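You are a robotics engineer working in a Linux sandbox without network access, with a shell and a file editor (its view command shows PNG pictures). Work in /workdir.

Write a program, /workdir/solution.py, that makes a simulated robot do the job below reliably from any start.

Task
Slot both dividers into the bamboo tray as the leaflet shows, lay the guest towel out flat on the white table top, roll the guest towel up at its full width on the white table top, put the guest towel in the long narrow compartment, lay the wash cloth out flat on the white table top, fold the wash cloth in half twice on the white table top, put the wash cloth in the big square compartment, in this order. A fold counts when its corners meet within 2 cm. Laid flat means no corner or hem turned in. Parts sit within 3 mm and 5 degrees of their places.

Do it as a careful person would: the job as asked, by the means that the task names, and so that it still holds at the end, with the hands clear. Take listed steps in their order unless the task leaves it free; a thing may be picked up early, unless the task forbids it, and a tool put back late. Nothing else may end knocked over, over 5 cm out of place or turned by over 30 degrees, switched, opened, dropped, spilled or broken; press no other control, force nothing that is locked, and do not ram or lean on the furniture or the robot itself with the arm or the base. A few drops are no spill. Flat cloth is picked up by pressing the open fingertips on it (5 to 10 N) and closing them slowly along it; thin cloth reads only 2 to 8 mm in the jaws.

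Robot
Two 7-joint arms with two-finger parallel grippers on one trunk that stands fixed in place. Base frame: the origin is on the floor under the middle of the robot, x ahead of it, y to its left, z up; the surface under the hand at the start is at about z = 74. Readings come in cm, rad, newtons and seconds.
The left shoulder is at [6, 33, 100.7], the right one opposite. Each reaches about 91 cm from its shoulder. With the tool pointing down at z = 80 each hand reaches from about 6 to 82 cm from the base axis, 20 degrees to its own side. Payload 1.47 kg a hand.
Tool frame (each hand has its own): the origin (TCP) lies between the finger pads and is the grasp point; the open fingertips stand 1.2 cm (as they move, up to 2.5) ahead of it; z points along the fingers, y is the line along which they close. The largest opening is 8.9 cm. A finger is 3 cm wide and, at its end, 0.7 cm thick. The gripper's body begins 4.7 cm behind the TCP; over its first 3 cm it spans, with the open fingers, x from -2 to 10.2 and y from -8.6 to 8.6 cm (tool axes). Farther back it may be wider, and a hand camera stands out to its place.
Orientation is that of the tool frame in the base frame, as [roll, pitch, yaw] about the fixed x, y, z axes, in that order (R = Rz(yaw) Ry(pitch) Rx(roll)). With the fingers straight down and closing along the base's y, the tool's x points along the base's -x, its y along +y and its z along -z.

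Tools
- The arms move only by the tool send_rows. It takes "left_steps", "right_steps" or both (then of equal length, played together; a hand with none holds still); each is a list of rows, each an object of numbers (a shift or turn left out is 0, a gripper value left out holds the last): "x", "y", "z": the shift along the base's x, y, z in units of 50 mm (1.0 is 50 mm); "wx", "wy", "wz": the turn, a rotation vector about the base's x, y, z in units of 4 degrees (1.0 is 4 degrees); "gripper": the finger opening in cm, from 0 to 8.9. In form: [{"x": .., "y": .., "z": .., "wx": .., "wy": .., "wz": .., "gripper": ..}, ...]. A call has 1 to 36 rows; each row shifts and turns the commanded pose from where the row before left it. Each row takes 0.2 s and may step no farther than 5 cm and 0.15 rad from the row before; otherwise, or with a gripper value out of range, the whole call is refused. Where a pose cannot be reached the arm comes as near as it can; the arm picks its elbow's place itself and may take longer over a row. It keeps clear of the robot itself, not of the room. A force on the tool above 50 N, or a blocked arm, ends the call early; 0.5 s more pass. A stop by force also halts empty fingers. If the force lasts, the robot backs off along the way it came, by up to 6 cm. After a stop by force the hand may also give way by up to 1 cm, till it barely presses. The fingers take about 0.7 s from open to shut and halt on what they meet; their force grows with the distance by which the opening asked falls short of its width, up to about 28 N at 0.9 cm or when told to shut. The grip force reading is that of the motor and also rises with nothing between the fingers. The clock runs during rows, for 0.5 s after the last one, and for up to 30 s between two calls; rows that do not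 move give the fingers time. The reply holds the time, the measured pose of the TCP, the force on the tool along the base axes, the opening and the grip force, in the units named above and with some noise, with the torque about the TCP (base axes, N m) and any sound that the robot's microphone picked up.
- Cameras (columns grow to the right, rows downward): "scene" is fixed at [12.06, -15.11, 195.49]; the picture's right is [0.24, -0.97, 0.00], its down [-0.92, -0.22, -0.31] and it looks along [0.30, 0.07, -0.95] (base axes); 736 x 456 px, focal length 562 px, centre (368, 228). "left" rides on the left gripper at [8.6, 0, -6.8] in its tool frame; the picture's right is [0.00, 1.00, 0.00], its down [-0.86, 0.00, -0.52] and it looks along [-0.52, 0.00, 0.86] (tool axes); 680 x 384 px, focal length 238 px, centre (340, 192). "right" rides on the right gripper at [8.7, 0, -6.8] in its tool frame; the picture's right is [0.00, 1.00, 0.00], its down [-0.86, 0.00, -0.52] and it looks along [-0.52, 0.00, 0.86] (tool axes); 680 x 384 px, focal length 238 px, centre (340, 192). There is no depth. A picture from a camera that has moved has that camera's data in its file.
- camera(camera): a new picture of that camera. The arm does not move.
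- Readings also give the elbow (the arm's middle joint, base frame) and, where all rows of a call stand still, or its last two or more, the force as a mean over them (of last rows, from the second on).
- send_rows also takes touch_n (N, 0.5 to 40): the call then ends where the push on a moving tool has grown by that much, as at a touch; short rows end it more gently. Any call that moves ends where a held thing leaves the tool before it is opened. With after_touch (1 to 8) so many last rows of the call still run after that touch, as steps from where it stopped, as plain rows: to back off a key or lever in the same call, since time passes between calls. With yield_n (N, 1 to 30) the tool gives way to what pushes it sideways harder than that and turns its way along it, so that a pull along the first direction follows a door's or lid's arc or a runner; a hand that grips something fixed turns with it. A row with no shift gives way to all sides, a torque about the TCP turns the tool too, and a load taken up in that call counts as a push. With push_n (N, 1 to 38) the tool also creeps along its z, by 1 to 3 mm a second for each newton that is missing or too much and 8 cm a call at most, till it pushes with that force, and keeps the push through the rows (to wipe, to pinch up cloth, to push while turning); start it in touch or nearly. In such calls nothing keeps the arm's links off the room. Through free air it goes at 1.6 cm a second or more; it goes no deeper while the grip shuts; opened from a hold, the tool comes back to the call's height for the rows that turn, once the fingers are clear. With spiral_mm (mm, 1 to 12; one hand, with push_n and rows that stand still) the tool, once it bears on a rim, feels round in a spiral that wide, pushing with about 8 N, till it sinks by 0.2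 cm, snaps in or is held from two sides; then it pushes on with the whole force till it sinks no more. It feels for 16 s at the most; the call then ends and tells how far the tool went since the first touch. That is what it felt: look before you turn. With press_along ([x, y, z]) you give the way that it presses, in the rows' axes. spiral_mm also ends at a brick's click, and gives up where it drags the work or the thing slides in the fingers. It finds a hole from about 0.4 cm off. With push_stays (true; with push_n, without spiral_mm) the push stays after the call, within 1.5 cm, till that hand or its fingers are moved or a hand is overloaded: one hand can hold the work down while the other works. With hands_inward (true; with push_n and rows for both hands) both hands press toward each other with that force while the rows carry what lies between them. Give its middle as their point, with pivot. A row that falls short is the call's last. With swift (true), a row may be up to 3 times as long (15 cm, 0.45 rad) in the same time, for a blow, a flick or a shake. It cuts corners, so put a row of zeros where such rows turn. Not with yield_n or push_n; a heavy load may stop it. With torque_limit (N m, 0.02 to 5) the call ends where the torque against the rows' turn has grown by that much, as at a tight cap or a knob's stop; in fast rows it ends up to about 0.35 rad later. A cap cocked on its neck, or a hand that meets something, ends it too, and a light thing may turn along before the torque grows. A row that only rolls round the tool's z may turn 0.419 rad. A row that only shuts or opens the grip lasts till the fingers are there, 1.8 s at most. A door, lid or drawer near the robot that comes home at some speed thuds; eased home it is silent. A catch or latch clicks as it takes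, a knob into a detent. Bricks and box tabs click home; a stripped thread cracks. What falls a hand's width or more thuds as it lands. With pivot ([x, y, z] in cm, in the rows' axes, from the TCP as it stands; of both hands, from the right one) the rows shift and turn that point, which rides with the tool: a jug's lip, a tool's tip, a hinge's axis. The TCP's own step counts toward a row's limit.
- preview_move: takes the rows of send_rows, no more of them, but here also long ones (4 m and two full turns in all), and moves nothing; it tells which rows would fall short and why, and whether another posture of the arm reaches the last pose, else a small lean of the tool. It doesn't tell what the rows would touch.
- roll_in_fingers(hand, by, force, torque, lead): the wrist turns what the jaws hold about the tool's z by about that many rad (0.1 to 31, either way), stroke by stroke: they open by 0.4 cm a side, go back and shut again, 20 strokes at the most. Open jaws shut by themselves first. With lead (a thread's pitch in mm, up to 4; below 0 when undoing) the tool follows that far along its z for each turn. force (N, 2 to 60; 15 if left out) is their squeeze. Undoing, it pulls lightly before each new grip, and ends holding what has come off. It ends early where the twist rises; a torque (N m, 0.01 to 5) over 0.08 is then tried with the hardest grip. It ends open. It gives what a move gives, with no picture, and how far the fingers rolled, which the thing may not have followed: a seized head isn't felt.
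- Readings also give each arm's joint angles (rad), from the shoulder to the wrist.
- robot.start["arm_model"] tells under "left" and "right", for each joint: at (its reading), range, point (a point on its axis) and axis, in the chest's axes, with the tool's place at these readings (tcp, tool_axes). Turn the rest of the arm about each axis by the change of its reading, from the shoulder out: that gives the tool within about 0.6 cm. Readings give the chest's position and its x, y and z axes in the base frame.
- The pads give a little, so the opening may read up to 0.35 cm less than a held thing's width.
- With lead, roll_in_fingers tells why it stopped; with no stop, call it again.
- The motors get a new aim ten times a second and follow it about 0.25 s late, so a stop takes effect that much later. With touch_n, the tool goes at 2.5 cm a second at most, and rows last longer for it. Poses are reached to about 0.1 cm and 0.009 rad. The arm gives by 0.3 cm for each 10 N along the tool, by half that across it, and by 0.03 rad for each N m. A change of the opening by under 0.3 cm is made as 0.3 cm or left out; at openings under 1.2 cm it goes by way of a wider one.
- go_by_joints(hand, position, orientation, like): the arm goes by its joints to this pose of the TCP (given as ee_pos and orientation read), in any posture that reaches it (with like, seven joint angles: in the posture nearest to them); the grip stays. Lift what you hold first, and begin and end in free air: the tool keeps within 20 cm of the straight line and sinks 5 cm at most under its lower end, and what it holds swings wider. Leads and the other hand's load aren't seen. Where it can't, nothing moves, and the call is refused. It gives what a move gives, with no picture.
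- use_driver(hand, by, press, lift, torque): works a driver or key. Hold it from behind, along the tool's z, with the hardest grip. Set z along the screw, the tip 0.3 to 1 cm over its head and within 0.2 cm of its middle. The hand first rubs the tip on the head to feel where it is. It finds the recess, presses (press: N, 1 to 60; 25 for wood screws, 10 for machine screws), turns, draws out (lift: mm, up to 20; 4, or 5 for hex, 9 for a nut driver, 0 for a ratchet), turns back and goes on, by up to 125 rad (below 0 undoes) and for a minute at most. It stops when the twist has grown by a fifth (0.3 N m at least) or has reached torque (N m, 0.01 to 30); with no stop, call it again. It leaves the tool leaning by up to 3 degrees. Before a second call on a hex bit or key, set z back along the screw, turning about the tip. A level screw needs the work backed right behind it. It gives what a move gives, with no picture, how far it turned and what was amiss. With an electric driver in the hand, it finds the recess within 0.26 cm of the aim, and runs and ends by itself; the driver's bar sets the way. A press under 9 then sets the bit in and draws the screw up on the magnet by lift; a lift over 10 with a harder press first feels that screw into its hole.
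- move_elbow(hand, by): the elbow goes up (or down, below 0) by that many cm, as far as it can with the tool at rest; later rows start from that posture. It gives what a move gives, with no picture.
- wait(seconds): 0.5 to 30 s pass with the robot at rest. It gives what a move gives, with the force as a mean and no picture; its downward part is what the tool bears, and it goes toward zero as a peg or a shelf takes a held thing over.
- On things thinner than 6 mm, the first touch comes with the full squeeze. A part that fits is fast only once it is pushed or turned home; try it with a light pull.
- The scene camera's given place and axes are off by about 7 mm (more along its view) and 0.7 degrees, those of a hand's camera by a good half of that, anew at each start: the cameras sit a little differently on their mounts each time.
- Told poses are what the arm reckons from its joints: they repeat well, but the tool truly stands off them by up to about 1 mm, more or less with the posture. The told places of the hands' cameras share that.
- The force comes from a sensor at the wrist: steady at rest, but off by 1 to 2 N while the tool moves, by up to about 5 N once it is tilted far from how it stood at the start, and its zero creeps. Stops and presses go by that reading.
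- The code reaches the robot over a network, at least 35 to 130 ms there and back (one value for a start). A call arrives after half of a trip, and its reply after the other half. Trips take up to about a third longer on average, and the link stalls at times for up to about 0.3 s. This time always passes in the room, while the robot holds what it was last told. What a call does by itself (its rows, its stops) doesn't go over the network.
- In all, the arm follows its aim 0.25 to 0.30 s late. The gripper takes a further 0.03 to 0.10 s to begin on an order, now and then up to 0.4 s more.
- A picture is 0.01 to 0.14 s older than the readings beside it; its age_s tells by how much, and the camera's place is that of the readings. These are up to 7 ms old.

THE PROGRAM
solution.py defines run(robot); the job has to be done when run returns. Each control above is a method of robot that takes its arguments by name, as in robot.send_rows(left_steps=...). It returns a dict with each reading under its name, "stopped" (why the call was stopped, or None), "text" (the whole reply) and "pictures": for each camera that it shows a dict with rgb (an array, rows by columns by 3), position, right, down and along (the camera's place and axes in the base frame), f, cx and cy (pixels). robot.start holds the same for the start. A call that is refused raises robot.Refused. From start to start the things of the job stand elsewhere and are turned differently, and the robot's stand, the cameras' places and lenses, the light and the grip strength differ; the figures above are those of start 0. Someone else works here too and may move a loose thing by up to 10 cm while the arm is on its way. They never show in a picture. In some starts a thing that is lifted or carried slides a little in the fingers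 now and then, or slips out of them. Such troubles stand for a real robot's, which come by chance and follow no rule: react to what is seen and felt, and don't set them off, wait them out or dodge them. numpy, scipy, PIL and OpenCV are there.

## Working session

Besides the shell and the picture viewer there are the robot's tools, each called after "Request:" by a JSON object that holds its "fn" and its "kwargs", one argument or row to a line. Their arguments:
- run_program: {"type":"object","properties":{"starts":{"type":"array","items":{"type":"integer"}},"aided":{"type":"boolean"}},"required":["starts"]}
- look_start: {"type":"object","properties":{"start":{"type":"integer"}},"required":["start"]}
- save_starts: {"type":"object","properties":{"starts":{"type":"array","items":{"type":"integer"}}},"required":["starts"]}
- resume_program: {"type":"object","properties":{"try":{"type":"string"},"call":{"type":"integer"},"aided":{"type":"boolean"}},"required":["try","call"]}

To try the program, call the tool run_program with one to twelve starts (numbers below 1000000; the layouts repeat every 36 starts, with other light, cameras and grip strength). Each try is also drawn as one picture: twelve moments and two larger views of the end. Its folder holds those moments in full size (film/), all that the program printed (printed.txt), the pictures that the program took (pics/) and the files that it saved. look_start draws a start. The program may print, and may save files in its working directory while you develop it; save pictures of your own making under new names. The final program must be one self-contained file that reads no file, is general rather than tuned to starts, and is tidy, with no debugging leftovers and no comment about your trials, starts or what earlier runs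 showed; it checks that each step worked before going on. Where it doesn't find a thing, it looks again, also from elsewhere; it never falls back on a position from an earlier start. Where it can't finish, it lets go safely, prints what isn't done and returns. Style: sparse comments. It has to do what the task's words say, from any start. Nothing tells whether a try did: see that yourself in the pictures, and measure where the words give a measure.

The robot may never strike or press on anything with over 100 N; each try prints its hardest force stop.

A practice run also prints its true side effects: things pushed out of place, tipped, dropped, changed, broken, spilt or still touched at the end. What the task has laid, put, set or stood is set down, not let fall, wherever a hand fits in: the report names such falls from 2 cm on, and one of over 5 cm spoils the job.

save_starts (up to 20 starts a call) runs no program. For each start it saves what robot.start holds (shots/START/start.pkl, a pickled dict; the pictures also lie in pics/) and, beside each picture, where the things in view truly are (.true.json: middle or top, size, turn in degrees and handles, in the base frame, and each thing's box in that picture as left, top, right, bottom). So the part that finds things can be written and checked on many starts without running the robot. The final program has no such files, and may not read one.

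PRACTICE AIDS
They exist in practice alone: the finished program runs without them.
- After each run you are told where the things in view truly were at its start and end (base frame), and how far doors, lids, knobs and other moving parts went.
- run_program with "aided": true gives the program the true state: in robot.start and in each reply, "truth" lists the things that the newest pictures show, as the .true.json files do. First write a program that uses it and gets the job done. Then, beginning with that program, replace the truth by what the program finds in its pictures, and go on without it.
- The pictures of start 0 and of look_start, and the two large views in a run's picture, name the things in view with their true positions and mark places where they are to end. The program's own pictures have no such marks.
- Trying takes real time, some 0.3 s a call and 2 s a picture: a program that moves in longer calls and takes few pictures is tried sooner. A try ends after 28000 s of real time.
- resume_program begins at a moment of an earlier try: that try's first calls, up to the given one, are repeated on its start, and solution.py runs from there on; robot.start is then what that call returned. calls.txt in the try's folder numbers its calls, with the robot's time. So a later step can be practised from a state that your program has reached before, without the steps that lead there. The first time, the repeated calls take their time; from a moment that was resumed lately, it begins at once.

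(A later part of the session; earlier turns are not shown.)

```bash
cd /workdir; cat src/core.py src/sight.py
```

```text
import collections
import itertools
import math
import re

import cv2
import numpy as np
from scipy import ndimage
from scipy.spatial import distance
from scipy.spatial.transform import Rotation

HANDS = ("left", "right")
UP = np.array([0.0, 0.0, 1.0])
OPEN = 8.9


class Failed(Exception):
    pass


class Slipped(Exception):
    pass


class Blocked(Exception):
    pass


# ---------------------------------------------------------------- geometry

def vec(*v):
    return np.array(v, float)


def unit(v):
    v = np.asarray(v, float)
    return v / max(np.linalg.norm(v), 1e-9)


def norm(v):
    return float(np.linalg.norm(v))


def heading(a):
    return vec(math.cos(a), math.sin(a))


def angle(v):
    return math.atan2(v[1], v[0])


def perp(v):
    return vec(-v[1], v[0])


def wrap(a, period=2 * math.pi):
    return (a + period / 2) % period - period / 2


def at(xy, z):
    return vec(xy[0], xy[1], z)


def turn(rotvec):
    return Rotation.from_rotvec(rotvec).as_matrix()


def rotvec(R):
    return Rotation.from_matrix(R).as_rotvec()


def down(yaw, lean=None):
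    """Fingers down, camera toward `yaw`; `lean` tips the fingers that way by its length in rad."""
    c, s = math.cos(yaw), math.sin(yaw)
    R = np.array([[c, s, 0], [s, -c, 0], [0, 0, -1.0]])
    return R if lean is None else turn(vec(lean[1], -lean[0], 0)) @ R


def split(R):
    """The (yaw, lean) that `down` turns into R."""
    z = R[:, 2]
    lean = unit(z[:2]) * math.acos(np.clip(-z[2], -1, 1))
    return angle((turn(vec(-lean[1], lean[0], 0)) @ R)[:, 0]), lean


def project(pic, pts):
    d = np.asarray(pts, float) - pic["position"]
    depth = np.maximum(d @ pic["along"], 1e-3)
    return np.stack([pic["cx"] + pic["f"] * (d @ pic["right"]) / depth,
                     pic["cy"] + pic["f"] * (d @ pic["down"]) / depth], -1) - 0.5


def rays(pic, px):
    px = np.asarray(px, float) + 0.5
    return (pic["along"] + (px[..., :1] - pic["cx"]) / pic["f"] * pic["right"]
            + (px[..., 1:] - pic["cy"]) / pic["f"] * pic["down"])


def on_plane(pic, px, z):
    d = rays(pic, px)
    return pic["position"] + d * ((z - pic["position"][2]) / np.minimum(d[..., 2:], -1e-3))


# ---------------------------------------------------------------- arms

def axis_turn(a, q):
    K = np.array([[0, -a[2], a[1]], [a[2], 0, -a[0]], [-a[1], a[0], 0]])
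    return np.eye(3) + math.sin(q) * K + (1 - math.cos(q)) * K @ K


class Kinematics:
    def __init__(self, model, chest):
        self.q0 = np.array(model["at"])
        self.low, self.high = np.array(model["range"]).T
        self.points = np.array(model["point"]) + chest
        self.axes = np.array([unit(a) for a in model["axis"]])
        self.tcp = np.array(model["tcp"]) + chest
        self.tool = Rotation.from_matrix(np.array(model["tool_axes"]).T).as_matrix()
        self.shoulder = self.points[0]
        wrist = self.points[5]
        self.arm = norm(self.points[3] - self.shoulder) + norm(wrist - self.points[3])
        offset = self.tcp - wrist
        self.along = float(offset @ self.tool[:, 2])
        self.aside = math.sqrt(max(norm(offset) ** 2 - self.along ** 2, 0))

    def forward(self, q):
        R, t, points, axes = np.eye(3), np.zeros(3), [], []
        for p, a, dq in zip(self.points, self.axes, q - self.q0):
            points.append(R @ p + t)
            axes.append(R @ a)
            step = axis_turn(a, dq)
            t = t + R @ (p - step @ p)
            R = R @ step
        return R @ self.tcp + t, R @ self.tool, np.array(points), np.array(axes)

    def slack(self, p, R):
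        """How much farther the arm could stretch at this pose."""
        v = p - R[:, 2] * self.along - self.shoulder
        axial = float(v @ R[:, 2])
        radial = math.sqrt(max(v @ v - axial ** 2, 0))
        return self.arm - math.hypot(axial, radial - self.aside)


class Rig:
    """Both arms. A pose is [x, y, z, yaw, lean x, lean y, opening]."""

    def __init__(self, robot):
        self.robot = robot
        self.now = robot.start
        chest = np.array(self.now["chest position"])
        self.arms = {h: Kinematics(self.now["arm_model"][h], chest) for h in HANDS}
        self.grip = {h: min(self.now[h + "_grip_width"], OPEN) for h in HANDS}
        self.short_row = None

    def tool(self, hand):
        return (np.array(self.now[hand + "_ee_pos"], float),
                Rotation.from_euler("xyz", self.now[hand + "_orientation"]).as_matrix())

    def bearing(self, hand, p):
        """The yaw at which the last joint stands near its middle."""
        return angle(np.asarray(p)[:2] - self.arms[hand].shoulder[:2]) + (0.2 if hand == "right" else -0.2)

    def pose(self, hand):
        p, R = self.tool(hand)
        yaw, lean = split(R)
        q7 = self.now[hand + "_joint angles"][6]
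        guess = self.bearing(hand, p) + (q7 if hand == "left" else -q7)
        return vec(*p, guess + wrap(yaw - guess), *lean, self.grip[hand])

    def width(self, hand):
        return self.now[hand + "_grip_width"]

    def force(self, hand):
        return np.array(self.now[hand + "_force"], float)

    def take(self, reply):
        self.now = {**self.now, **reply}
        return reply

    def rows(self, paths, speed):
        last = {h: self.pose(h) for h in paths}
        rows, legs = {h: [] for h in paths}, []
        for k in range(len(next(iter(paths.values())))):
            count = 1
            for h in paths:
                d = paths[h][k] - last[h]
                count = max(count, norm(d[:3]) / min(speed * 0.2, 4.9),
                            (abs(d[3]) + norm(d[4:6])) / min(0.145, 0.03 + speed * 0.012))
            count = math.ceil(count - 1e-6)
            legs += [k] * count
            for h in paths:
                a, b = last[h], np.asarray(paths[h][k], float)
                for i in range(count):
                    u, v = a + (b - a) * i / count, a + (b - a) * (i + 1) / count
                    w = rotvec(down(v[3], v[4:6]) @ down(u[3], u[4:6]).T) / math.radians(4)
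                    d = (v - u)[:3] / 5
                    rows[h].append(dict(zip(("x", "y", "z", "wx", "wy", "wz", "gripper"),
                                            map(float, (*d, *w, np.clip(v[6], 0, OPEN))))))
                last[h] = b
        return rows, legs

    def send(self, rows, **options):
        for k in range(0, len(next(iter(rows.values()))), 36):
            reply = self.take(self.robot.send_rows(**{h + "_steps": r[k:k + 36] for h, r in rows.items()}, **options))
            for h, r in rows.items():
                self.grip[h] = r[k:k + 36][-1].get("gripper", self.grip[h])
            if "left the tool" in (reply["stopped"] or ""):
                raise Slipped(reply["stopped"])
            short = re.search(r"out of reach[^:]*: row (\d+)", reply["text"])
            if reply["stopped"] or short:
                self.short_row = k + int(short[1]) - 1 if short else None
                return reply["stopped"] or "out of reach"
        return None

    def move(self, paths, speed=22, **options):
        return self.send(self.rows({h: np.atleast_2d(p) for h, p in paths.items()}, speed)[0], **options)

    def go(self, paths, speed=24):
        """A move that should meet nothing. A waypoint out of reach is passed as nearly as may be."""
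        paths = {h: np.atleast_2d(p) for h, p in paths.items()}
        while len(next(iter(paths.values()))):
            rows, legs = self.rows(paths, speed)
            stop = self.send(rows)
            if not stop:
                return
            if "out of reach" not in stop:
                raise Blocked(stop)
            paths = {h: p[legs[self.short_row] + 1:] for h, p in paths.items()}

    def feel(self, hand):
        """Force and torque on the tool at rest."""
        self.send({hand: [{}, {}]})
        return self.force(hand), np.array(self.now[hand + "_wrist_torque"], float)

    def picture(self, camera):
        return self.take(self.robot.camera(camera=camera))["pictures"][camera]


def tip_reach(opening):
    """How far the fingertips stand ahead of the TCP."""
    return float(np.interp(opening, [0, 2, 3, 4.5, 6, 7.5, OPEN], [2.5, 2.55, 2.5, 2.36, 2.1, 1.73, 1.23]))


def pose(p, yaw, lean=(0, 0), grip=OPEN):
    return vec(*p, yaw, *lean, grip)


def moved(P, dx=0.0, dy=0.0, dz=0.0, grip=None):
    Q = P + vec(dx, dy, dz, 0, 0, 0, 0)
    if grip is not None:
        Q[6] = grip
    return Q
from core import *

# ---------------------------------------------------------------- seeing

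TABLE = 74.0
TRAY = vec(30.8, 34.2, 4.5)
WALL = 0.6
LONG = vec(32.8, 0.6, 5.0)
SHORT = vec(19.3, 0.6, 5.0)
CROSS = vec(-5.0, 3.8)  # where the dividers meet, in the tray's frame
PLAIN, HIDDEN, BAMBOO, WALNUT, GREEN, YELLOW = range(6)


def remount(pic, mount):
    """The picture's camera, shifted by mount[:3] and turned by mount[3:] in its own axes."""
    axes = np.array([pic["right"], pic["down"], pic["along"]], float).T
    new = axes @ turn(mount[3:])
    return {**pic, "position": np.array(pic["position"]) + axes @ mount[:3],
            "right": new[:, 0], "down": new[:, 1], "along": new[:, 2]}


def sample(image, px, border=0, nearest=False):
    px = np.asarray(px, np.float32)
    flat = px.reshape(-1, 1, 2) if px.ndim != 3 else px
    out = cv2.remap(image, flat[..., 0], flat[..., 1], cv2.INTER_NEAREST if nearest else cv2.INTER_LINEAR,
                    borderMode=cv2.BORDER_CONSTANT, borderValue=border)
    return out.reshape(px.shape[:-1] + image.shape[2:])


def colours(rgb):
    """Per pixel: log red/green, log green/blue and log brightness."""
    f = np.log(cv2.GaussianBlur(rgb.astype(np.float32), (0, 0), 0.8) + 3)
    return np.stack([f[..., 0] - f[..., 1], f[..., 1] - f[..., 2], f[..., 1]], -1)


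class Grid:
    """A patch of the table seen from above: rows along x, columns along y."""

    def __init__(self, low, high, step):
        self.low, self.step = np.asarray(low, float), step
        self.xy = np.stack(np.meshgrid(np.arange(low[0], high[0], step), np.arange(low[1], high[1], step),
                                       indexing="ij"), -1)

    def points(self, z):
        return np.dstack([self.xy, np.full(self.xy.shape[:2], z)])

    @classmethod
    def around(cls, xy, radius, step):
        return cls(xy[:2] - radius, xy[:2] + radius, step)

    def cell(self, xy):
        return ((np.asarray(xy) - self.low) / self.step)[..., ::-1]

    def disc(self, diameter):
        n = int(diameter / self.step) | 1
        return cv2.getStructuringElement(cv2.MORPH_ELLIPSE, (n, n))

    def opened(self, mask, diameter):
        return cv2.morphologyEx(mask.astype(np.uint8), cv2.MORPH_OPEN, self.disc(diameter)) > 0

    def closed(self, mask, diameter):
        return cv2.morphologyEx(mask.astype(np.uint8), cv2.MORPH_CLOSE, self.disc(diameter)) > 0

    def area(self, mask):
        return float(mask.sum()) * self.step ** 2

    def pieces(self, mask, least):
        labels, count = ndimage.label(mask, np.ones((3, 3)))
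        sizes = np.bincount(labels.ravel())[1:] * self.step ** 2
        return [labels == k + 1 for k in np.argsort(-sizes) if sizes[k] >= least]

    def rectangle(self, mask):
        """Middle, length, breadth and heading of the smallest rectangle round the mask."""
        c, (a, b), degrees = cv2.minAreaRect(self.xy[mask].astype(np.float32))
        return vec(*c), max(a, b), min(a, b), math.radians(degrees + (0 if a >= b else 90))


WHOLE = Grid((15, -100), (115, 85), 0.3)


def white_of(pic):
    spots = project(pic, Grid((45, -60), (90, 45), 1.5).points(TABLE))
    seen = sample(colours(pic["rgb"]), spots).reshape(-1, 3)
    return np.median(seen[seen[:, 2] > 4], 0)[:2]


class View:
    """A picture whose pixels are sorted by material."""

    def __init__(self, pic, white, mount):
        self.raw, self.pic = pic, remount(pic, mount)
        c = colours(pic["rgb"])
        a, b, self.light = c[..., 0] - white[0], c[..., 1] - white[1], c[..., 2]
        self.tint = np.hypot(a, b)
        self.level = np.percentile(self.light[self.tint < 0.1], 80)
        rgb = cv2.GaussianBlur(pic["rgb"].astype(np.float32), (0, 0), 0.6)
        self.warmth = rgb[..., 0] - rgb[..., 2] * np.float32(math.exp(white.sum()))
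        self.shade = -rgb[..., 1]
        kind = np.full(a.shape, PLAIN, np.uint8)
        kind[self.light < self.level - 1.0] = HIDDEN
        lit = c[..., 2] + np.maximum(a, 0) > self.level - 1.75
        kind[lit & (self.tint > 0.21) & (a > 0) & (b > 0)] = BAMBOO
        kind[lit & (a > 0.14) & (b > 0.04) & (b < np.maximum(2 * a - 0.19, 1.05 * a))] = WALNUT
        kind[lit & (b > 0.22) & (a < 0.39 * b)] = YELLOW
        kind[lit & (a < -0.1) & (b > -0.02) & (b < -1.5 * a)] = GREEN
        self.kind = kind

    def kinds(self, pts):
        return sample(self.kind, project(self.pic, pts), HIDDEN, nearest=True)

    def hide(self, box, margin):
        self.kind[silhouette(self.pic, box, margin)] = HIDDEN

    def upright(self, grid, kinds, heights):
        """Where these materials fill all these heights, as far as this view can tell."""
        return np.all([np.isin(self.kinds(grid.points(z)), kinds) for z in heights], 0)

    def ripple(self, middle, along, half=1.1):
        """How much the brightness changes along a short line; None where it is out of sight."""
        line = middle + np.linspace(-half, half, 23)[:, None] * along
        if (self.kinds(line) == HIDDEN).mean() > 0.5:
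            return None
        return float(np.abs(np.diff(sample(self.light, project(self.pic, line)))).sum())


class Box:
    SIGNS = np.array([[x, y, z] for x in (-1, 1) for y in (-1, 1) for z in (-1, 1)], float)

    def __init__(self, size, p, R):
        self.size, self.p, self.R = size, np.asarray(p, float), R

    @classmethod
    def standing(cls, size, xy, yaw, foot=TABLE):
        return cls(size, at(xy, foot + size[2] / 2), turn(UP * yaw))

    @property
    def yaw(self):
        return angle(self.R[:, 0])

    def point(self, local):
        return self.p + np.asarray(local, float) @ self.R.T

    def corners(self):
        return self.point(self.SIGNS * self.size / 2)

    def nudged(self, d):
        """Shifted by d[:3] and turned by d[3:] in its own axes."""
        return Box(self.size, self.point(d[:3]), self.R @ turn(d[3:]))

    def reversed(self):
        return self.nudged(vec(0, 0, 0, 0, 0, math.pi))


def outline(view, box, span, kinds):
    """Points of the box's outline, where the picture has them, their normals, and how many were in sight."""
    local = Box.SIGNS * box.size / 2
    hull = cv2.convexHull(project(view.pic, box.corners()).astype(np.float32), returnPoints=False)[:, 0]
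    inner = project(view.pic, box.p)
    points, normals = [], []
    for i, j in zip(hull, np.roll(hull, -1)):
        u, v = project(view.pic, box.point(local[[i, j]]))
        count = int(np.clip(norm(v - u) / 4, 5, 40))
        n = perp(unit(v - u))
        points += [local[i] + (local[j] - local[i]) * t for t in np.linspace(0, 1, count + 4)[2:-2]]
        normals += [n * np.sign(n @ (u - inner))] * count
    points, normals = np.array(points), np.array(normals)
    px = project(view.pic, box.point(points))
    t = np.arange(-span - 3, span + 3.01, 0.5)
    lines = px[:, None] + t[None, :, None] * normals[:, None]
    kind = sample(view.kind, lines, HIDDEN, nearest=True)
    mine, behind = np.isin(kind, kinds), (kind == PLAIN) | (kind == BAMBOO) & (BAMBOO not in kinds)
    on_wood = (kind[:, -6:] == BAMBOO).all(1, keepdims=True) & (BAMBOO not in kinds)
    behind &= (kind == BAMBOO) == on_wood
    signal = np.where(on_wood, sample(view.shade, lines), sample(view.warmth, lines))
    fall = np.pad(signal[:, :-2] - signal[:, 2:], ((0, 0), (1, 1))).clip(0)
    edge = np.where(mine[:, 2:-10] & behind[:, 11:-1] & behind[:, 12:], fall[:, 6:-6], 0)
    best = (edge * np.exp(-0.5 * (t[6:-6] / span) ** 2)).argmax(1)
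    row = np.arange(len(px))
    near = best[:, None] + 6 + np.arange(-4, 5)
    weight = fall[row[:, None], near] ** 2
    offset = (weight * t[near]).sum(1) / np.maximum(weight.sum(1), 1e-6)
    good = edge[row, best] > 3
    in_sight = np.isin(kind[:, len(t) // 2 - 2], (PLAIN, BAMBOO, WALNUT)).sum()
    return points[good], (px + offset[:, None] * normals)[good], normals[good], in_sight


def fit(box, views, kinds, freedom, spans=(8, 4, 2), mount=None):
    """Fit a box to its outline. `freedom` is how far it may be off in each of its own six axes.

    With `mount`, the camera's mount is fitted too. Returns the box, the share of the outline that agrees
    and the mount."""
    first, freedom = box, np.asarray(freedom, float)
    spread = np.r_[freedom, np.repeat([0.5, 0.008], 3) * (mount is not None)]
    free, state = spread > 0, np.zeros(12)

    def misses(x, found):
        state[free] = x * spread[free]
        moved_box, out = first.nudged(state[:6]), []
        for view, (points, px, normals, _) in zip(views, found):
            pic = view.pic if mount is None else remount(view.raw, state[6:])
            out.append(((project(pic, moved_box.point(points)) - px) * normals).sum(1))
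        return np.concatenate(out)

    if mount is not None:
        state[6:] = mount
    x = state[free] / spread[free]
    for span in spans:
        found = [outline(view, box, span, kinds) for view in views]
        if sum(len(f[0]) for f in found) < 8:
            return box, 0.0, mount
        for _ in range(4):
            error = misses(x, found)
            J = np.stack([misses(x + 1e-3 * e, found) - error for e in np.eye(len(x))], 1) * 1e3
            weight = 1 / (1 + (error / (0.25 * span)) ** 2)
            x = x - np.linalg.solve(J.T * weight @ J + np.eye(len(x)), J.T * weight @ error + x)
        error = misses(x, found)
        box = first.nudged(state[:6])
        if mount is not None:
            for view in views:
                view.pic = remount(view.raw, state[6:])
    return box, (np.abs(error) < 1).sum() / max(sum(f[3] for f in found), 40), state[6:].copy()


WOOD = (BAMBOO, WALNUT)
SLIDING = vec(3, 3, 0, 0, 0, 0.2)


def table_edges(view):
    """The x of the table's near edge and the y of its left edge."""
    grid = Grid((15, -10), (85, 90), 0.25)
    light = sample(view.light, project(view.pic, grid.points(TABLE)), float(view.level))
    plain = view.kinds(grid.points(TABLE)) == PLAIN
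    bright = np.where(plain, light > view.level - 0.33, np.nan)
    x, y = grid.xy[:, 0, 0], grid.xy[0, :, 1]

    def share(patch, axis):
        return np.nansum(patch, axis) / np.maximum(np.isfinite(patch).sum(axis), 1)

    near = x[(share(bright[:, y < 42], 1) < 0.5) & (x < 50)]
    left = y[(share(bright[x > 50], 0) < 0.5) & (y > 35)]
    return (near.max() if len(near) else None), (left.min() if len(left) else None)


def find_tray(view):
    mask = WHOLE.opened(WHOLE.closed(view.upright(WHOLE, WOOD, (TABLE + 0.5, TABLE + 4.3)), 1.5), 9)
    fits = []
    for piece in WHOLE.pieces(mask, 400):
        middle, _, _, yaw = WHOLE.rectangle(piece)
        for a in (yaw, yaw + math.pi / 2):
            fits.append(fit(Box.standing(TRAY, middle, a), [view], WOOD, vec(3, 3, 0.3, 0.01, 0.01, 0.2), (16, 8, 4))[:2])
    box, share = max(fits, key=lambda f: f[1], default=(None, 0))
    return Box.standing(TRAY, box.p, box.yaw) if share > 0.45 else None


def right_way_tray(tray, views):
    """The tray or the tray turned end for end, whichever has its three slots where they belong."""
    x, y, _ = TRAY / 2 - WALL - 0.45
    slots = [(vec(CROSS[0], y, 2), 0), (vec(CROSS[0], -y, 2), 0), (vec(x, CROSS[1], 2), 1)]
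    options = (tray, tray.reversed())
    seen = [[v.ripple(b.point(place), b.R[:, axis]) for b in options] for v in views for place, axis in slots]
    scores = np.mean([pair for pair in seen if None not in pair] or [[0, 0]], 0)
    return options[scores.argmax()] if scores.max() > 2 * scores.min() else None


def silhouette(pic, box, margin=0):
    mask = np.zeros(pic["rgb"].shape[:2], np.uint8)
    corners = Box(box.size + 2 * margin, box.p, box.R).corners()
    hull = cv2.convexHull(np.clip(project(pic, corners) * 8, -3e4, 3e4).astype(np.int32))
    return cv2.fillConvexPoly(mask, hull, 1, shift=3) > 0


def strips(view, length, grid, allowed):
    """Places and headings of dark wooden strips of about this length, the likeliest first."""
    mask = (view.kinds(grid.points(TABLE + 3)) == WALNUT) & allowed(grid.xy)
    field = cv2.dilate(mask.astype(np.float32), np.ones((2, 2)))
    field += 0.08 * np.minimum(ndimage.distance_transform_edt(mask) * grid.step, 2.5).astype(np.float32)
    t = np.arange(-0.68 * length, 0.68 * length, grid.step)
    weights = np.clip((length / 2 - np.abs(t)) / (0.08 * length), -1, 1)
    half, angles, scores = len(t) // 2 + 1, np.radians(np.arange(0, 180, 2)), []
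    for a in angles:
        kernel = np.zeros((2 * half + 1,) * 2, np.float32)
        np.add.at(kernel, tuple(np.round(half + t * heading(a)[:, None] / grid.step).astype(int)), weights)
        scores.append(cv2.filter2D(field, -1, kernel / weights.clip(0).sum(), borderType=cv2.BORDER_CONSTANT))
    best, which, found = np.max(scores, 0), np.argmax(scores, 0), []
    while best.max() > 0.6 and len(found) < 3:
        cell = np.unravel_index(best.argmax(), best.shape)
        found.append((grid.xy[cell], angles[which[cell]]))
        best[np.linalg.norm(grid.xy - grid.xy[cell], axis=-1) < 8] = 0
    return found


def fit_divider(views, size, middle, yaw):
    """A divider in any attitude, from a strip in the first view and its looks in the others."""
    gains = [np.where(v.kind == WALNUT, 1, np.where(v.kind == HIDDEN, 0, -1)).astype(np.int8) for v in views]
    spot = project(views[0].pic, at(middle, TABLE + 3))
    guesses = []
    for roll in np.radians(np.arange(-75, 91, 15)):
        for pitch in (-0.24, -0.12, 0, 0.12, 0.24):
            R = turn(UP * yaw) @ turn(vec(0, pitch, 0)) @ turn(vec(roll, 0, 0))
            lowest = TABLE + np.abs(R[2]) @ size / 2
            for z in np.arange(lowest, TABLE + 8.5, 0.7):
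                box = Box(size, on_plane(views[0].pic, spot, z), R)
                guesses.append((sum(int(g[silhouette(v.pic, box)].sum()) for v, g in zip(views, gains)), box))
    guesses.sort(key=lambda g: -g[0])
    fits = [fit(box, views, (WALNUT,), vec(2, 1, 1, 0.2, 0.1, 0.1), (8, 5, 3, 2))[:2] for _, box in guesses[:6]]
    box, share = max(fits, key=lambda f: f[1])
    if share < 0.35:
        return None
    if box.R[2, 2] > 0.985 and abs(box.R[2, 0]) < 0.035:
        box = Box(size, box.p, turn(UP * box.yaw))
        box = fit(box, views[:1], (WALNUT,), vec(1, 0.3, 0.05, 0, 0, 0.02), (3, 2))[0]
    return box


def right_way_long(box, views, known=None):
    """The long divider with its ribs on its -y face and toward +x. `known` is where +x pointed last."""
    if known is not None and box.R[:, 0] @ known < 0:
        box = box.reversed()
    standing = abs(box.R[2, 2]) > 0.5
    if standing and known is not None:
        return box
    others = [box.reversed()] if standing else [box.nudged(vec(0, 0, 0, math.pi, 0, 0))]
    if not standing and known is None:
        others += [box.reversed(), others[0].reversed()]
    options = [box] + others
    facing = [max((b.p - v.pic["position"]) @ b.R[:, 1] for v in views) for b in options]
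    scores = [np.mean([v.ripple(b.point(vec(CROSS[1], -0.85, 1.2)), b.R[:, 0]) or 0 for v in views])
              * (standing or f > 0) for b, f in zip(options, facing)]
    return options[np.argmax(scores) if max(scores) > 0.6 else np.argmin(facing)]
```

```bash
cd /workdir; cat src/bench.py
```

```text
from sight import *

# ---------------------------------------------------------------- looking and travelling

EYE = vec(8.65, 0, -6.8)
GAZE = 0.54  # the lean at which a hand's camera looks straight down
REST = {"left": vec(28, 60, 106), "right": vec(28, -62, 106)}


def eye_pose(eye, yaw, tilt=0.0, grip=OPEN):
    """The pose that has the camera at `eye`, looking down and `tilt` toward `yaw`."""
    lean = heading(yaw) * (GAZE + tilt)
    return pose(eye - down(yaw, lean) @ EYE, yaw, lean, grip)


def frame(P):
    return P[:3], down(P[3], P[4:6])


class Bench(Rig):
    """The arms with their cameras, and what is known of the table."""

    def __init__(self, robot):
        super().__init__(robot)
        self.white, self.mount = {}, {h: np.zeros(6) for h in HANDS}
        self.tray = self.near = self.left = self.front = self.lane = None

    def slack(self, hand, P):
        return self.arms[hand].slack(*frame(P))

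    def wrist(self, hand, P):
        return P[:3] - frame(P)[1][:, 2] * self.arms[hand].along

    def twist(self, hand, P):
        return abs(P[3] - self.bearing(hand, P))

    def yaw(self, hand, p, a, period=2 * math.pi):
        """The heading `a`, give or take whole periods, that turns the wrist least."""
        middle = self.bearing(hand, p)
        return middle + wrap(a - middle, period)

    def clearance(self, places, yaws):
        """The gap between two upright hands at these places, and between their wrists and forearms."""
        grippers, arms = [], []
        for hand, xy, yaw in zip(HANDS, places, yaws):
            ahead, back = heading(yaw), unit(self.arms[hand].shoulder[:2] - xy)
            grippers.append([xy + ahead * x + perp(ahead) * y for x, y in ((0, -5.5), (0, 0), (0, 5.5), (8, -2.5), (8, 2.5))])
            arms.append([xy + back * x for x in (0, 7.6, 15, 22)])
        return min(distance.cdist(*grippers).min() - 7.0, distance.cdist(*arms).min() - 12.5)

    def within_reach(self, hand, P, margin=1.5):
        P = P.copy()
        while self.slack(hand, P) < margin:
            P[:2] += unit(self.arms[hand].shoulder[:2] - P[:2]) * 0.5
        while self.wrist(hand, P)[0] < 15 and norm(self.wrist(hand, P) - self.arms[hand].shoulder) < 26:
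            P[0] += 0.5
        return P

    def settle(self, paths):
        for _ in range(2):
            if any(norm(self.pose(h)[:3] - P[:3]) + 16 * norm(self.pose(h)[3:6] - P[3:6]) > 0.06
                   for h, P in paths.items()):
                self.go(paths, 8)

    def travel(self, goals, height=90, speed=24):
        """Up to `height` if lower, across, and down to the goals."""
        paths = {}
        for hand, goal in goals.items():
            here = self.pose(hand)
            paths[hand] = [self.within_reach(hand, moved(P, dz=max(height - P[2], 0)), 0.3) for P in (here, goal)] + [goal]
        self.go(paths, speed)

    def unwind(self, hand, P):
        """Go to the high pose P by the joints if the elbow has wandered from above the arm's line."""
        q = self.now[hand + "_joint angles"]
        side = -1 if hand == "left" else 1
        bearing = angle(P[:2] - self.arms[hand].shoulder[:2])
        if abs(q[2]) < 0.8 and abs(q[0] - side * bearing) < 1.1 and abs(q[4]) < 1.5:
            return
        here = self.pose(hand)
        self.go({hand: self.within_reach(hand, moved(here, dz=max(103 - here[2], 0)))})
        try:
            self.take(self.robot.go_by_joints(
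                hand=hand, position=P[:3].tolist(), orientation=Rotation.from_matrix(frame(P)[1]).as_euler("xyz").tolist(),
                like=[side * bearing, 0.0, 0.0, 1.8, 0.0, 1.5, float(side * (bearing - P[3]))]))
        except self.robot.Refused:
            pass

    def rest_pose(self, hand):
        return pose(REST[hand], self.bearing(hand, REST[hand]))

    def rest(self, *hands):
        goals = {h: self.rest_pose(h) for h in hands if norm(self.pose(h)[:3] - REST[h]) > 1}
        if goals:
            self.travel(goals, 96)

    def finish(self):
        """Set down whatever a hand still holds, and take both hands clear."""
        for hand in HANDS:
            try:
                if self.grip[hand] < self.width(hand) - 0.12:
                    self.move({hand: moved(self.pose(hand), dz=TABLE + 2 - self.pose(hand)[2])}, touch_n=4)
                    self.go({hand: [moved(self.pose(hand), grip=min(self.width(hand) + 2, OPEN))] * 3})
                self.rest(hand)
            except (Slipped, Blocked, self.robot.Refused):
                print(f"The {hand} hand could not be taken clear.")

    def see(self, hand):
        pic = self.picture(hand)
        if hand not in self.white:
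            self.white[hand] = white_of(pic)
        return View(pic, self.white[hand], self.mount[hand])

    def look(self, hand, P, height=92):
        self.travel({hand: self.within_reach(hand, P)}, height)
        self.send({hand: [{}]})
        return self.see(hand)

    def look_down(self, hand, xy, height=34, yaw=None):
        """A view from nearly straight above `xy`, clear of the fingers."""
        yaw = self.bearing(hand, xy) if yaw is None else yaw
        return self.look(hand, eye_pose(at(xy - heading(yaw) * 0.2 * height, TABLE + height), yaw))

    def aimed(self, hand, xy, yaw, height=46):
        """A pose whose camera has all round `xy` in sight, from as nearly above it as the arm reaches."""
        eye = at(xy - heading(yaw) * 6, TABLE + height)
        while True:
            P = eye_pose(eye, yaw, math.atan2((xy - eye[:2]) @ heading(yaw) - 8, height))
            if self.slack(hand, P) > 1.5:
                return self.within_reach(hand, P)
            eye[:2] += unit(self.arms[hand].shoulder[:2] - eye[:2])

    def overviews(self, hand):
        """Wide views of the table, one after another, for as long as they are wanted."""
        side = 1 if hand == "left" else -1
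        for x, y, tilt in ((42, 30, 0.2), (34, 45, 0.2), (55, 10, 0.2), (40, 20, -0.1)):
            P = eye_pose(vec(x, side * y, 125), 0, tilt)
            self.unwind(hand, P)
            yield self.look(hand, P, 104)

    def survey(self):
        self.travel({h: eye_pose(vec(42, y, 125), 0, 0.2) for h, y in zip(HANDS, (30, -30))}, 108)
        for view in self.overviews("left"):
            self.near, self.left = table_edges(view)
            if self.near and self.left:
                break
        else:
            raise Failed("the table's edges were not found")
        self.find_tray()
        self.rest("left")
        self.calibrate()

    def find_tray(self):
        for view in self.overviews("right"):
            self.tray = find_tray(view)
            if self.tray:
                return view
        raise Failed("the tray was not found")

    def calibrate(self):
        """Find how each camera sits on its hand, and the tray's exact place, from views all round the tray."""
        for _ in range(3):
            middle, bearing = self.tray.p[:2], self.bearing("right", self.tray.p)
            views = [self.look("right", pose(at(middle + heading(bearing + a) * 5.5, z), bearing + a))
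                     for a, z in ((-2.1, 106), (-0.3, 93), (2.1, 104))]
            views.append(self.look_down("right", middle, 42))
            tray, share, mount = fit(self.tray, views, WOOD, SLIDING, (16, 8, 4, 2, 2), np.zeros(6))
            tray = right_way_tray(tray, views)
            if tray and share > 0.75:
                self.tray, self.mount["right"] = tray, mount
                return
            self.find_tray()
        raise Failed("the tray could not be measured")

    def track_tray(self, view):
        """Bring the tray's place up to date. False if the view does not show it clearly."""
        tray, share, _ = fit(self.tray, [view], WOOD, SLIDING, (10, 5, 2))
        if share > 0.55:
            self.tray = tray
        return share > 0.55

    def refind_tray(self):
        """Look for the tray afresh, wherever it has been moved to."""
        old = self.tray
        view = self.find_tray()
        self.tray = self.tray if abs(wrap(self.tray.yaw - old.yaw)) < math.pi / 2 else self.tray.reversed()
        self.track_tray(view)

    def find_lane(self):
        """The free strip of the table that both hands reach best: its near end and its right side."""
        self.rest("right")
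        self.front, self.lane = max(self.near + 3.5, 37), -13.0
        self.widen_lane(next(self.overviews("left")), 0)

    def widen_lane(self, view, least):
        """Keep the lane clear of the rack and the tray, if they stand in it by more than `least`."""
        kinds = view.kinds(WHOLE.points(TABLE + 1))
        cloth = ndimage.binary_dilation(WHOLE.opened(kinds >= GREEN, 1.5), WHOLE.disc(4))
        x, y = WHOLE.xy[..., 0], WHOLE.xy[..., 1]
        wood = np.isin(kinds, WOOD) & ~cloth & (x > self.near) & (x < self.front + 48) & (y < self.left - 40)
        wood = np.any(WHOLE.pieces(wood, 4) + [wood & False], 0)
        lane = np.max((y + np.where(x < self.front + 20, 6.0, 3.5))[wood], initial=self.lane)
        if lane > self.lane + least:
            self.lane = lane
```

```bash
cd /workdir; cat src/cloth.py
```

```text
from wood import *

# ---------------------------------------------------------------- cloth, as seen

LYING = TABLE + 0.35
AHEAD, LEFTWARD = vec(1, 0), vec(0, 1)


class Corner:
    def __init__(self, index, xy, sides, runs):
        self.index, self.xy, self.sides, self.runs = index, xy, sides, runs
        self.inward = unit(sides[0] + sides[1])
        self.angle = math.acos(np.clip(sides[0] @ sides[1], -1, 1))
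        self.quality = math.exp(-((self.angle - 1.45) / 0.6) ** 2) * (0.4 + 0.06 * sum(min(r, 5) for r in runs))


class Track:
    """A line on the table: s runs along it and t to its left."""

    def __init__(self, origin, u, length=0.0, breadth=0.0):
        self.origin, self.u, self.v, self.length, self.breadth = origin, u, perp(u), length, breadth

    def point(self, s, t=0.0):
        return self.origin + self.u * s + self.v * t

    def local(self, xy):
        return (xy - self.origin) @ np.array([self.u, self.v]).T

    def s_at(self, x):
        return (x - self.origin[0]) / self.u[0]


class Shape:
    """The outline of a cloth on the table."""

    STEP = 0.25

    def __init__(self, grid, mask):
        self.grid, self.mask = grid, mask
        self.area, self.middle = grid.area(mask), grid.xy[mask].mean(0)
        ring = max(cv2.findContours(mask.astype(np.uint8), cv2.RETR_EXTERNAL, cv2.CHAIN_APPROX_NONE)[0], key=len)[:, 0]
        ring = ndimage.gaussian_filter1d(grid.xy[ring[:, 1], ring[:, 0]], 1.5, axis=0, mode="wrap")
        ring = np.vstack([ring, ring[:1]])
        s = np.r_[0, np.cumsum(np.linalg.norm(np.diff(ring, axis=0), axis=1))]
        t = np.arange(0, s[-1], self.STEP)
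        self.ring = np.stack([np.interp(t, s, ring[:, k]) for k in (0, 1)], 1)
        if cv2.contourArea(self.ring.astype(np.float32), True) < 0:
            self.ring = self.ring[::-1]
        self.corners = self.find_corners()

    @classmethod
    def of(cls, view, kind, z=LYING, grid=Grid((18, -90), (108, 85), 0.2)):
        mask = view.kinds(grid.points(z)) == kind
        pieces = grid.pieces(ndimage.binary_fill_holes(grid.opened(grid.closed(mask, 1.0), 0.6)), 30)
        return cls(grid, pieces[0]) if pieces else None

    def stretch(self, start, count):
        return self.ring[(start + np.sign(count) * np.arange(abs(count) + 1)) % len(self.ring)]

    def find_corners(self):
        ahead, behind = (np.roll(self.ring, k, 0) - self.ring for k in (-12, 12))
        bend = (np.arctan2(behind[:, 1], behind[:, 0]) - np.arctan2(ahead[:, 1], ahead[:, 0])) % (2 * math.pi)
        corners = []
        for i in np.flatnonzero((bend < 2.3) & (bend == ndimage.minimum_filter1d(bend, 25, mode="wrap"))):
            sides, runs = [], []
            for way in (1, -1):
                line = self.stretch(i, way * 170)
                side = unit(line[14] - line[3])
                bent = [np.abs((line[3:k] - line[3]) @ perp(unit(line[k] - line[3]))).max() > 0.25 + 0.008 * k
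                        for k in range(8, 170, 4)]
                sides.append(side)
                runs.append(1.0 + (bent + [True]).index(True))
            corners.append(Corner(i, self.ring[i], sides, runs))
        return corners

    def bulge(self, a, b):
        """How far the outline from corner a on to corner b strays from a straight line."""
        line = self.stretch(a.index, (b.index - a.index) % len(self.ring))
        return float(np.abs((line - a.xy) @ perp(unit(b.xy - a.xy))).max())

    def core(self):
        depth = ndimage.distance_transform_edt(self.mask)
        return self.grid.xy[np.unravel_index(depth.argmax(), depth.shape)]

    def track(self, about):
        """The middle line of the rectangle that fits it best, running roughly along `about`."""
        yaw = self.grid.rectangle(self.mask)[3]
        axes = Track(self.middle, heading(angle(about) + wrap(yaw - angle(about), math.pi / 2)))
        low, high = np.percentile(axes.local(self.ring), (6, 94), axis=0)
        return Track(axes.point(low[0], (low[1] + high[1]) / 2), axes.u, *(high - low))

    def ends(self, track, t):
        """Where it begins and ends along the track at this side offset."""
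        s, side = track.local(self.ring).T
        s = s[np.abs(side - t) < 1.5]
        middle = (s.min() + s.max()) / 2
        return float(np.median(s[s <= middle])), float(np.median(s[s >= middle]))

    def gaps(self, track):
        """How far the outline stays from each corner of its rectangle."""
        return [np.linalg.norm(self.ring - track.point(s, t * track.breadth), axis=1).min()
                for s in (0, track.length) for t in (-0.5, 0.5)]


# ---------------------------------------------------------------- cloth, as handled

class Pinch:
    """Where the jaws close on a cloth, and the line along which they do."""

    def __init__(self, xy, across, corner=None):
        self.xy, self.across, self.corner = xy, across, corner


Hold = collections.namedtuple("Hold", "score lean hem pinches yaws")


class Cloth:
    def __init__(self, bench, kind, size, name):
        self.b, self.kind, self.size, self.name = bench, kind, size, name
        self.place = self.view = self.line = None
        self.yaws = {}

    # -- looking

    def look(self):
        b = self.b
        for _ in range(4):
            if self.place is None:
                self.place = self.search()
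            if self.place[0] < b.front + 25 and self.place[1] < b.lane + 25:
                hand, other, yaw = "right", "left", 1.4
            else:
                hand, other, yaw = "left", "right", 0.0
            P = b.aimed(hand, self.place, yaw)
            b.travel({hand: P, other: b.rest_pose(other)}, 92)
            b.unwind(hand, P)
            b.unwind("left", b.pose("left"))
            self.view = b.look(hand, P)
            shape = Shape.of(self.view, self.kind)
            if shape and norm(shape.middle - self.place) < 8:
                self.place = shape.middle
                return shape
            self.place = shape.middle if shape else None
        raise Failed(f"the {self.name} was lost from sight")

    def search(self):
        for hand, other in (HANDS, HANDS[::-1]):
            self.b.rest(other)
            for view in self.b.overviews(hand):
                shape = Shape.of(view, self.kind)
                if shape:
                    return shape.middle
        raise Failed(f"the {self.name} was not found")

    # -- fingertips

    def tip(self, hand):
        p, R = self.b.tool(hand)
        return p + R[:, 2] * tip_reach(self.b.grip[hand])

    def reaching(self, hand, tip, yaw, lean=(0, 0), grip=0, way=None, most=1.5):
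        """The pose with the fingertips at `tip`, leaning along `way` as far as the reach demands."""
        b = self.b
        away = unit((tip - b.arms[hand].shoulder)[:2])
        way = away if way is None else way * np.sign(way @ away)
        poses = []
        for extra in np.arange(0, most, 0.03):
            tilt = np.asarray(lean) + way * extra
            poses.append(pose(tip - down(yaw, tilt)[:, 2] * tip_reach(grip), yaw, tilt, grip))
            if b.slack(hand, poses[-1]) > 1.2:
                break
        return max(poses, key=lambda P: b.slack(hand, P))

    def pinch_pose(self, hand, pinch, yaw, height=0.0, grip=6.0):
        return self.reaching(hand, at(pinch.xy, TABLE + height), yaw, grip=grip, way=perp(pinch.across), most=0.9)

    def pinch(self, pinches, yaws, grip=6.0, hover=5.0, shift=(0, 0)):
        """Down till the fingertips touch, and shut them along the cloth while the hand moves by `shift`."""
        b = self.b
        b.travel({h: self.pinch_pose(h, p, yaws[h], hover, grip) for h, p in pinches.items()}, 90)
        for hand, pinch in pinches.items():
            b.move({hand: self.pinch_pose(hand, pinch, yaws[hand], -0.5, grip)}, touch_n=3)
        if max(self.tip(h)[2] for h in pinches) > TABLE + 3.5:
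            return False
        closing = [{"gripper": float(g), "x": shift[0] / 30, "y": shift[1] / 30} for g in np.linspace(grip, 0, 7)[1:]]
        b.send({h: [{"gripper": grip}] * 2 + closing + [{}] for h in pinches}, push_n=6)
        self.yaws = dict(yaws)
        return self.holding(*pinches)

    def holding(self, *hands):
        return all(self.b.width(h) > 0.12 for h in hands)

    def release(self, hands, opening=5.0):
        b = self.b
        paths = {}
        for hand in hands:
            P = b.pose(hand)
            paths[hand] = [moved(P, grip=g) for g in (opening / 2, opening, opening)] + \
                [b.within_reach(hand, backed(P, 7, opening), 0.3)]
        b.go(paths, 14)

    def stroke(self, track, spots, stations, speed):
        """Take the fingertips through stations (s, height, lean, opening), each hand offset by its (s, t)."""
        self.b.go({h: [self.reaching(h, at(track.point(s + ds, t), TABLE + z), self.yaws[h], track.u * lean, grip,
                                     track.v, 0.5) for s, z, lean, grip in stations]
                   for h, (ds, t) in spots.items()}, speed)

    def let_go(self, track, spots, s, z, lean, opening):
        """Open a little and draw the fingers out from under the layer they held."""
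        out = -np.sign(lean)
        self.stroke(track, spots, [(s, z, lean, opening)] * 2 + [(s + 2.2 * out, z + 0.6, lean, opening)], 6)
        self.stroke(track, spots, [(s + 3.5 * out, z + 2, lean / 2, opening), (s + 3 * out, 8, 0, 3)], 12)

    def outward(self, track, spots):
        """Yaws that close the jaws along the track, with the cameras away from each other."""
        return {h: self.b.yaw(h, track.point(*spot), angle(track.v * spot[1]) if len(spots) > 1 else angle(track.v),
                              2 * math.pi / (3 - len(spots))) for h, spot in spots.items()}

    def pinch_along(self, track, spots, grip=4.0, shift=0.0):
        pinches = {h: Pinch(track.point(*spot), track.u) for h, spot in spots.items()}
        if not self.pinch(pinches, self.outward(track, spots), grip, shift=(track.u * shift).tolist()):
            raise Slipped(self.name)

    def slide(self, shape, goal, swing=0.0):
        """Draw the heap across the table with the left hand, turning it by `swing`."""
        b = self.b
        spot = shape.core()
        yaw = b.bearing("left", spot) + 0.2
        if self.pinch({"left": Pinch(spot, perp(heading(yaw)))}, {"left": yaw}):
            end = goal + (turn(UP * swing) @ at(spot - shape.middle, 0))[:2]
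            b.go({"left": [self.reaching("left", at(spot + (end - spot) * t, TABLE + 1.5), yaw + swing * t)
                           for t in np.linspace(0, 1, 6)]}, 12)
            self.place = goal
        self.release(["left"])

    def retrieve(self, shape):
        """Lift the cloth out of the tray, or from beside it, and bring it to the lane."""
        b = self.b
        b.rest("left")
        view = b.look_down("right", shape.middle, 36)
        if not b.track_tray(view):
            b.refind_tray()
        shape = Shape.of(view, self.kind, TABLE + 2.5) or shape
        depth = ndimage.distance_transform_edt(shape.mask)[shape.mask] * shape.grid.step
        spots = shape.grid.xy[shape.mask]
        x, y = ((spots - b.tray.p[:2]) @ b.tray.R[:2, :2]).T
        walls = (np.abs(np.abs(x) - TRAY[0] / 2), np.abs(x - CROSS[0]), np.abs(np.abs(y) - TRAY[1] / 2) - 2,
                 np.where(x > CROSS[0], np.abs(y - CROSS[1]) - 2, 9))
        spot = spots[np.argmax(np.minimum(depth + 1, np.min(walls, 0)))]
        yaw = b.yaw("right", spot, b.tray.yaw, math.pi)
        if self.pinch({"right": Pinch(spot, perp(heading(yaw)))}, {"right": yaw}, 5.0, 10):
            high = [at(spot, TABLE + 32), vec(b.front + 20, b.lane + 12, TABLE + 32)]
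            b.go({"right": [b.within_reach("right", self.reaching("right", p, yaw)) for p in high]}, 14)
        self.set_down()

    def in_lane(self, kind):
        """Whether the last look showed any of that material in the lane."""
        b = self.b
        grid = Grid((b.front, b.lane), (b.front + 42, min(b.lane + 30, b.left - 24)), 0.5)
        return grid.area(self.view.kinds(grid.points(LYING)) == kind) > 12

    def park(self):
        """Out of the lane, lengthwise along the table's left edge."""
        b = self.b
        self.place = None
        for _ in range(4):
            shape = self.look()
            if shape.ring[:, 1].min() > min(b.lane + 33, b.left - 23) and shape.ring[:, 0].min() > b.near + 24:
                return
            _, length, breadth, yaw = shape.grid.rectangle(shape.mask)
            try:
                self.slide(shape, vec(min(b.near + 50, 80), min(b.left - breadth / 2, b.lane + 50)), wrap(-yaw, math.pi))
            except (Slipped, Blocked):
                self.set_down()

    # -- laying flat

    def grips(self, shape, avoid):
        """Ways to take the cloth by two corners, the most promising first."""
        b, options = self.b, []
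        for first, second in itertools.permutations(shape.corners, 2):
            span = norm(second.xy - first.xy)
            if not 13 < span < self.size[1] + 2.5:
                continue
            along, bulge = unit(second.xy - first.xy), shape.bulge(first, second)
            hem = (bulge < 0.8 and abs(span - self.size[0] + 0.4) < 1.4
                   and all(abs(c.angle - 1.62) < 0.22 for c in (first, second)))
            score = first.quality + second.quality + 0.01 * span + hem
            if bulge < 1.5 and span > 0.8 * self.size[0]:
                inward = perp(along)
                pinches = [Pinch(c.xy + inward * 1.5 + along * s * 2.0, inward, c) for c, s in ((first, 1), (second, -1))]
                score += 0.4 + 0.6 * (abs(span - self.size[0]) < 3)
            else:
                pinches = [Pinch(c.xy + c.inward * 2.0, c.inward, c) for c in (first, second)]
            score -= sum(0.35 * (norm(c.xy - xy) < 5) for c in (first, second) for xy in avoid)
            score -= sum(self.crowded(p.xy, 4.5) for p in pinches)
            for order in (pinches, pinches[::-1]):
                swing = wrap(math.pi / 2 - angle(order[0].xy - order[1].xy))
                if abs(swing) > 1.65:
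                    continue
                cost, yaws = self.stance(order, swing)
                pair = {h: Pinch(p.xy, perp(heading(yaws[h])), p.corner) for h, p in zip(HANDS, order)}
                poses = {h: self.pinch_pose(h, p, yaws[h], 5) for h, p in pair.items()}
                lean = max(norm(P[4:6]) + (b.slack(h, P) < 0.5) for h, P in poses.items())
                if cost < 3:
                    options.append(Hold(score - cost - 0.15 * abs(swing) - lean - 0.5 * (lean > 0.5), lean, hem, pair, yaws))
        return sorted(options, key=lambda o: -o.score)

    def stance(self, pinches, swing):
        """Yaws that close along the pinches' lines as nearly as the wrists and the other hand allow, and their cost."""
        b, choices = self.b, []
        for hand, pinch, other in zip(HANDS, pinches, pinches[::-1]):
            choices.append([])
            for side, skew in itertools.product((1, -1), (0, 0.35, -0.35, 0.7, -0.7)):
                yaw = b.yaw(hand, pinch.xy, angle(pinch.across) + side * math.pi / 2 + skew)
                if max(abs(yaw - b.bearing(hand, pinch.xy)), abs(yaw + swing - b.bearing(hand, vec(50, 15)))) < 2.6:
                    choices[-1].append((0.6 * skew ** 2 + 0.05 * (1 + heading(yaw) @ unit(other.xy - pinch.xy)), yaw))
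        for (cost, left), (more, right) in sorted(itertools.product(*choices), key=lambda c: c[0][0] + c[1][0]):
            if b.clearance([p.xy for p in pinches], (left, right)) > 0.5:
                return cost + more, {"left": left, "right": right}
        return math.inf, {h: 0.0 for h in HANDS}

    def foreign(self, xy):
        """Which of these places show something other than this cloth or the bare table."""
        return np.isin(self.view.kinds(np.insert(xy, 2, LYING, -1)), (*WOOD, GREEN + YELLOW - self.kind))

    def crowded(self, xy, radius):
        return self.foreign(xy + np.array([heading(a) * radius for a in np.arange(0, 6.2, 0.2)])).mean() > 0.1

    def take(self, pinches, yaws):
        if not self.pinch(pinches, yaws):
            return False
        self.line = math.pi / 2 + wrap(angle(self.tip("left") - self.tip("right")) - math.pi / 2)
        self.b.go({h: self.reaching(h, self.tip(h) + UP * 4, yaws[h]) for h in HANDS}, 10)
        return self.holding(*HANDS)

    def span(self):
        return norm((self.tip("left") - self.tip("right"))[:2])

    def carry(self, stations, span=None, speed=16):
        """Move both held corners, side by side, so that the point between them passes these (x, y, height)."""
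        state = vec(*(self.tip("left") + self.tip("right")) / 2, self.span(), self.line)
        paths = {h: [] for h in HANDS}
        for x, y, z in stations:
            goal = vec(x, y, TABLE + z, span or state[3], math.pi / 2)
            count = int(max(norm((goal - state)[:3]) / 6, abs(goal[4] - state[4]) / 0.25)) + 1
            for s in np.linspace(state, goal, count + 1)[1:]:
                for hand, side in zip(HANDS, (0.5, -0.5)):
                    tip = s[:3] + at(heading(s[4]), 0) * side * s[3]
                    paths[hand].append(self.reaching(hand, tip, self.yaws[hand] + s[4] - self.line))
            state = goal
        self.yaws = {h: yaw + math.pi / 2 - self.line for h, yaw in self.yaws.items()}
        self.line = math.pi / 2
        self.b.go(paths, speed)

    def pull_taut(self, most):
        b = self.b
        out = at(unit((self.tip("left") - self.tip("right"))[:2]), 0) * max(most - self.span(), 0.2) / 2
        b.move({"left": moved(b.pose("left"), *out), "right": moved(b.pose("right"), *-out)}, 5, touch_n=3)
        if not self.holding(*HANDS):
            raise Slipped(self.name)
        return self.span() - 0.4

    def lay(self, span, toward):
        """Let the hanging cloth touch down and draw it out along the lane."""
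        b = self.b
        y = b.lane + max(span + 4, self.size[0]) / 2
        drop = min(self.size.prod() / (span + 4), self.size[1]) - 4
        start, end = (b.front + drop + 8, b.front + 3) if toward else (b.front - 6, b.front + drop + 2)
        self.carry([(start, y, drop + 1)], span)
        self.carry([(end + (6 if toward else -6), y, 4), (end, y, 1.0 if toward else 1.5)], span, 12)
        self.place = vec(b.front + drop / 2 + 2, y)

    def set_down(self):
        """Lower whatever is still held onto the lane, let go and draw back."""
        b = self.b
        for hand in sorted(HANDS, key=b.width):
            tip, yaw = self.tip(hand), b.pose(hand)[3]
            try:
                if b.grip[hand] < 5 and self.holding(hand) and tip[2] > TABLE + 6:
                    self.place = vec(b.front + 12, b.lane + 15)
                    end = at(self.place - vec(7, 0), TABLE + 1.5)
                    over = at(self.place + vec(4, 0), tip[2])
                    b.go({hand: [self.reaching(hand, p, yaw, grip=b.grip[hand]) for p in (over, (over + end) / 2, end)]}, 12)
            except (Slipped, Blocked):
                pass
            if tip[2] < TABLE + 25 or b.grip[hand] < 5:
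                self.release([hand], max(b.width(hand) + 1, 5))
            b.rest(hand)

    def is_flat(self, shape):
        track = shape.track(AHEAD)
        scale = vec(track.breadth, track.length) / self.size
        return (shape.area > 0.96 * self.size.prod() and max(shape.gaps(track)) < 1.4
                and scale.min() > 0.968 * max(scale.max(), 1))

    def well_placed(self, shape):
        b, track = self.b, shape.track(AHEAD)
        return (abs(track.u[1]) < 0.22 and shape.ring[:, 0].min() > b.near + 1.0 and track.origin[0] < b.front + 10
                and abs(shape.middle[1] - b.lane - 15) < 6
                and self.foreign(shape.ring + (shape.ring - shape.middle) * 0.06).mean() < 0.01)

    def spread(self, hold, toward):
        """Lift the cloth by two corners, pull it taut and lay it down. Returns where the corners were let go."""
        b = self.b
        home = vec(b.front + 13, b.lane + 16)
        if not self.take(hold.pinches, hold.yaws):
            raise Slipped(self.name)
        if self.size[0] == self.size[1] and not hold.hem:
            self.carry([(*home, 3)])
            self.place = home
            if self.pull_taut(self.size[1] + 2) > self.size[1]:
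                self.carry([(*home, 1)])
                return self.drop()
        self.carry([(*home + vec(0, 3), self.size[1])])
        self.lay(self.pull_taut(norm(self.size) + 2), toward)
        return self.drop()

    def drop(self):
        places = [self.tip(h)[:2] for h in HANDS]
        self.release(HANDS)
        return places

    def flatten(self, other=None):
        """Lay it down by one end and then by the other until it lies flat in the lane."""
        b = self.b
        toward, avoid = False, []
        for _ in range(16):
            shape = self.look()
            b.widen_lane(self.view, 2.5)
            flat = self.is_flat(shape)
            if flat and self.well_placed(shape):
                return shape
            if other and self.in_lane(other.kind):
                other.park()
                shape = self.look()
            holds, avoid = self.grips(shape, [] if flat else avoid), []
            try:
                if shape.middle[1] < b.lane - 4:
                    self.retrieve(shape)
                elif not holds or holds[0].lean > 0.5:
                    self.slide(shape, vec(b.front + 13, b.lane + 16))
                else:
                    toward = holds[0].hem and (flat or not toward)
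                    avoid = self.spread(holds[0], toward)
            except (Slipped, Blocked):
                self.set_down()
        raise Failed(f"the {self.name} does not lie flat")

    # -- putting away

    def over_tray(self, hover):
        """With the cloth in the right hand, go to `hover()` and see where the tray is now."""
        b = self.b
        for _ in range(3):
            b.go({"right": b.within_reach("right", hover())}, 16)
            b.send({"right": [{}]})
            if not self.holding("right"):
                raise Slipped(self.name)
            if b.track_tray(b.see("right")):
                return
            b.refind_tray()
        raise Failed("the tray was lost from sight")

    def in_tray(self, middle, size, height):
        """The cloth's extent along the tray's axes if it lies within that compartment."""
        b = self.b
        self.place = b.tray.point(middle)[:2]
        self.view = b.look_down("right", self.place, 36)
        b.track_tray(self.view)
        shape = Shape.of(self.view, self.kind, FLOOR + height)
        if shape:
            local = (shape.ring - b.tray.point(middle)[:2]) @ b.tray.R[:2, :2]
            if np.all(np.abs(local) < size / 2 + 0.7):
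                return np.ptp(np.percentile(local, (4, 96), axis=0), axis=0)
        return None

    def run(self, other=None):
        for _ in range(5):
            try:
                track = self.shape_up(self.flatten(other))
                if track and self.stow(track):
                    return
            except (Slipped, Blocked):
                self.set_down()
        raise Failed(f"the {self.name} is not in its compartment as it should be")
```

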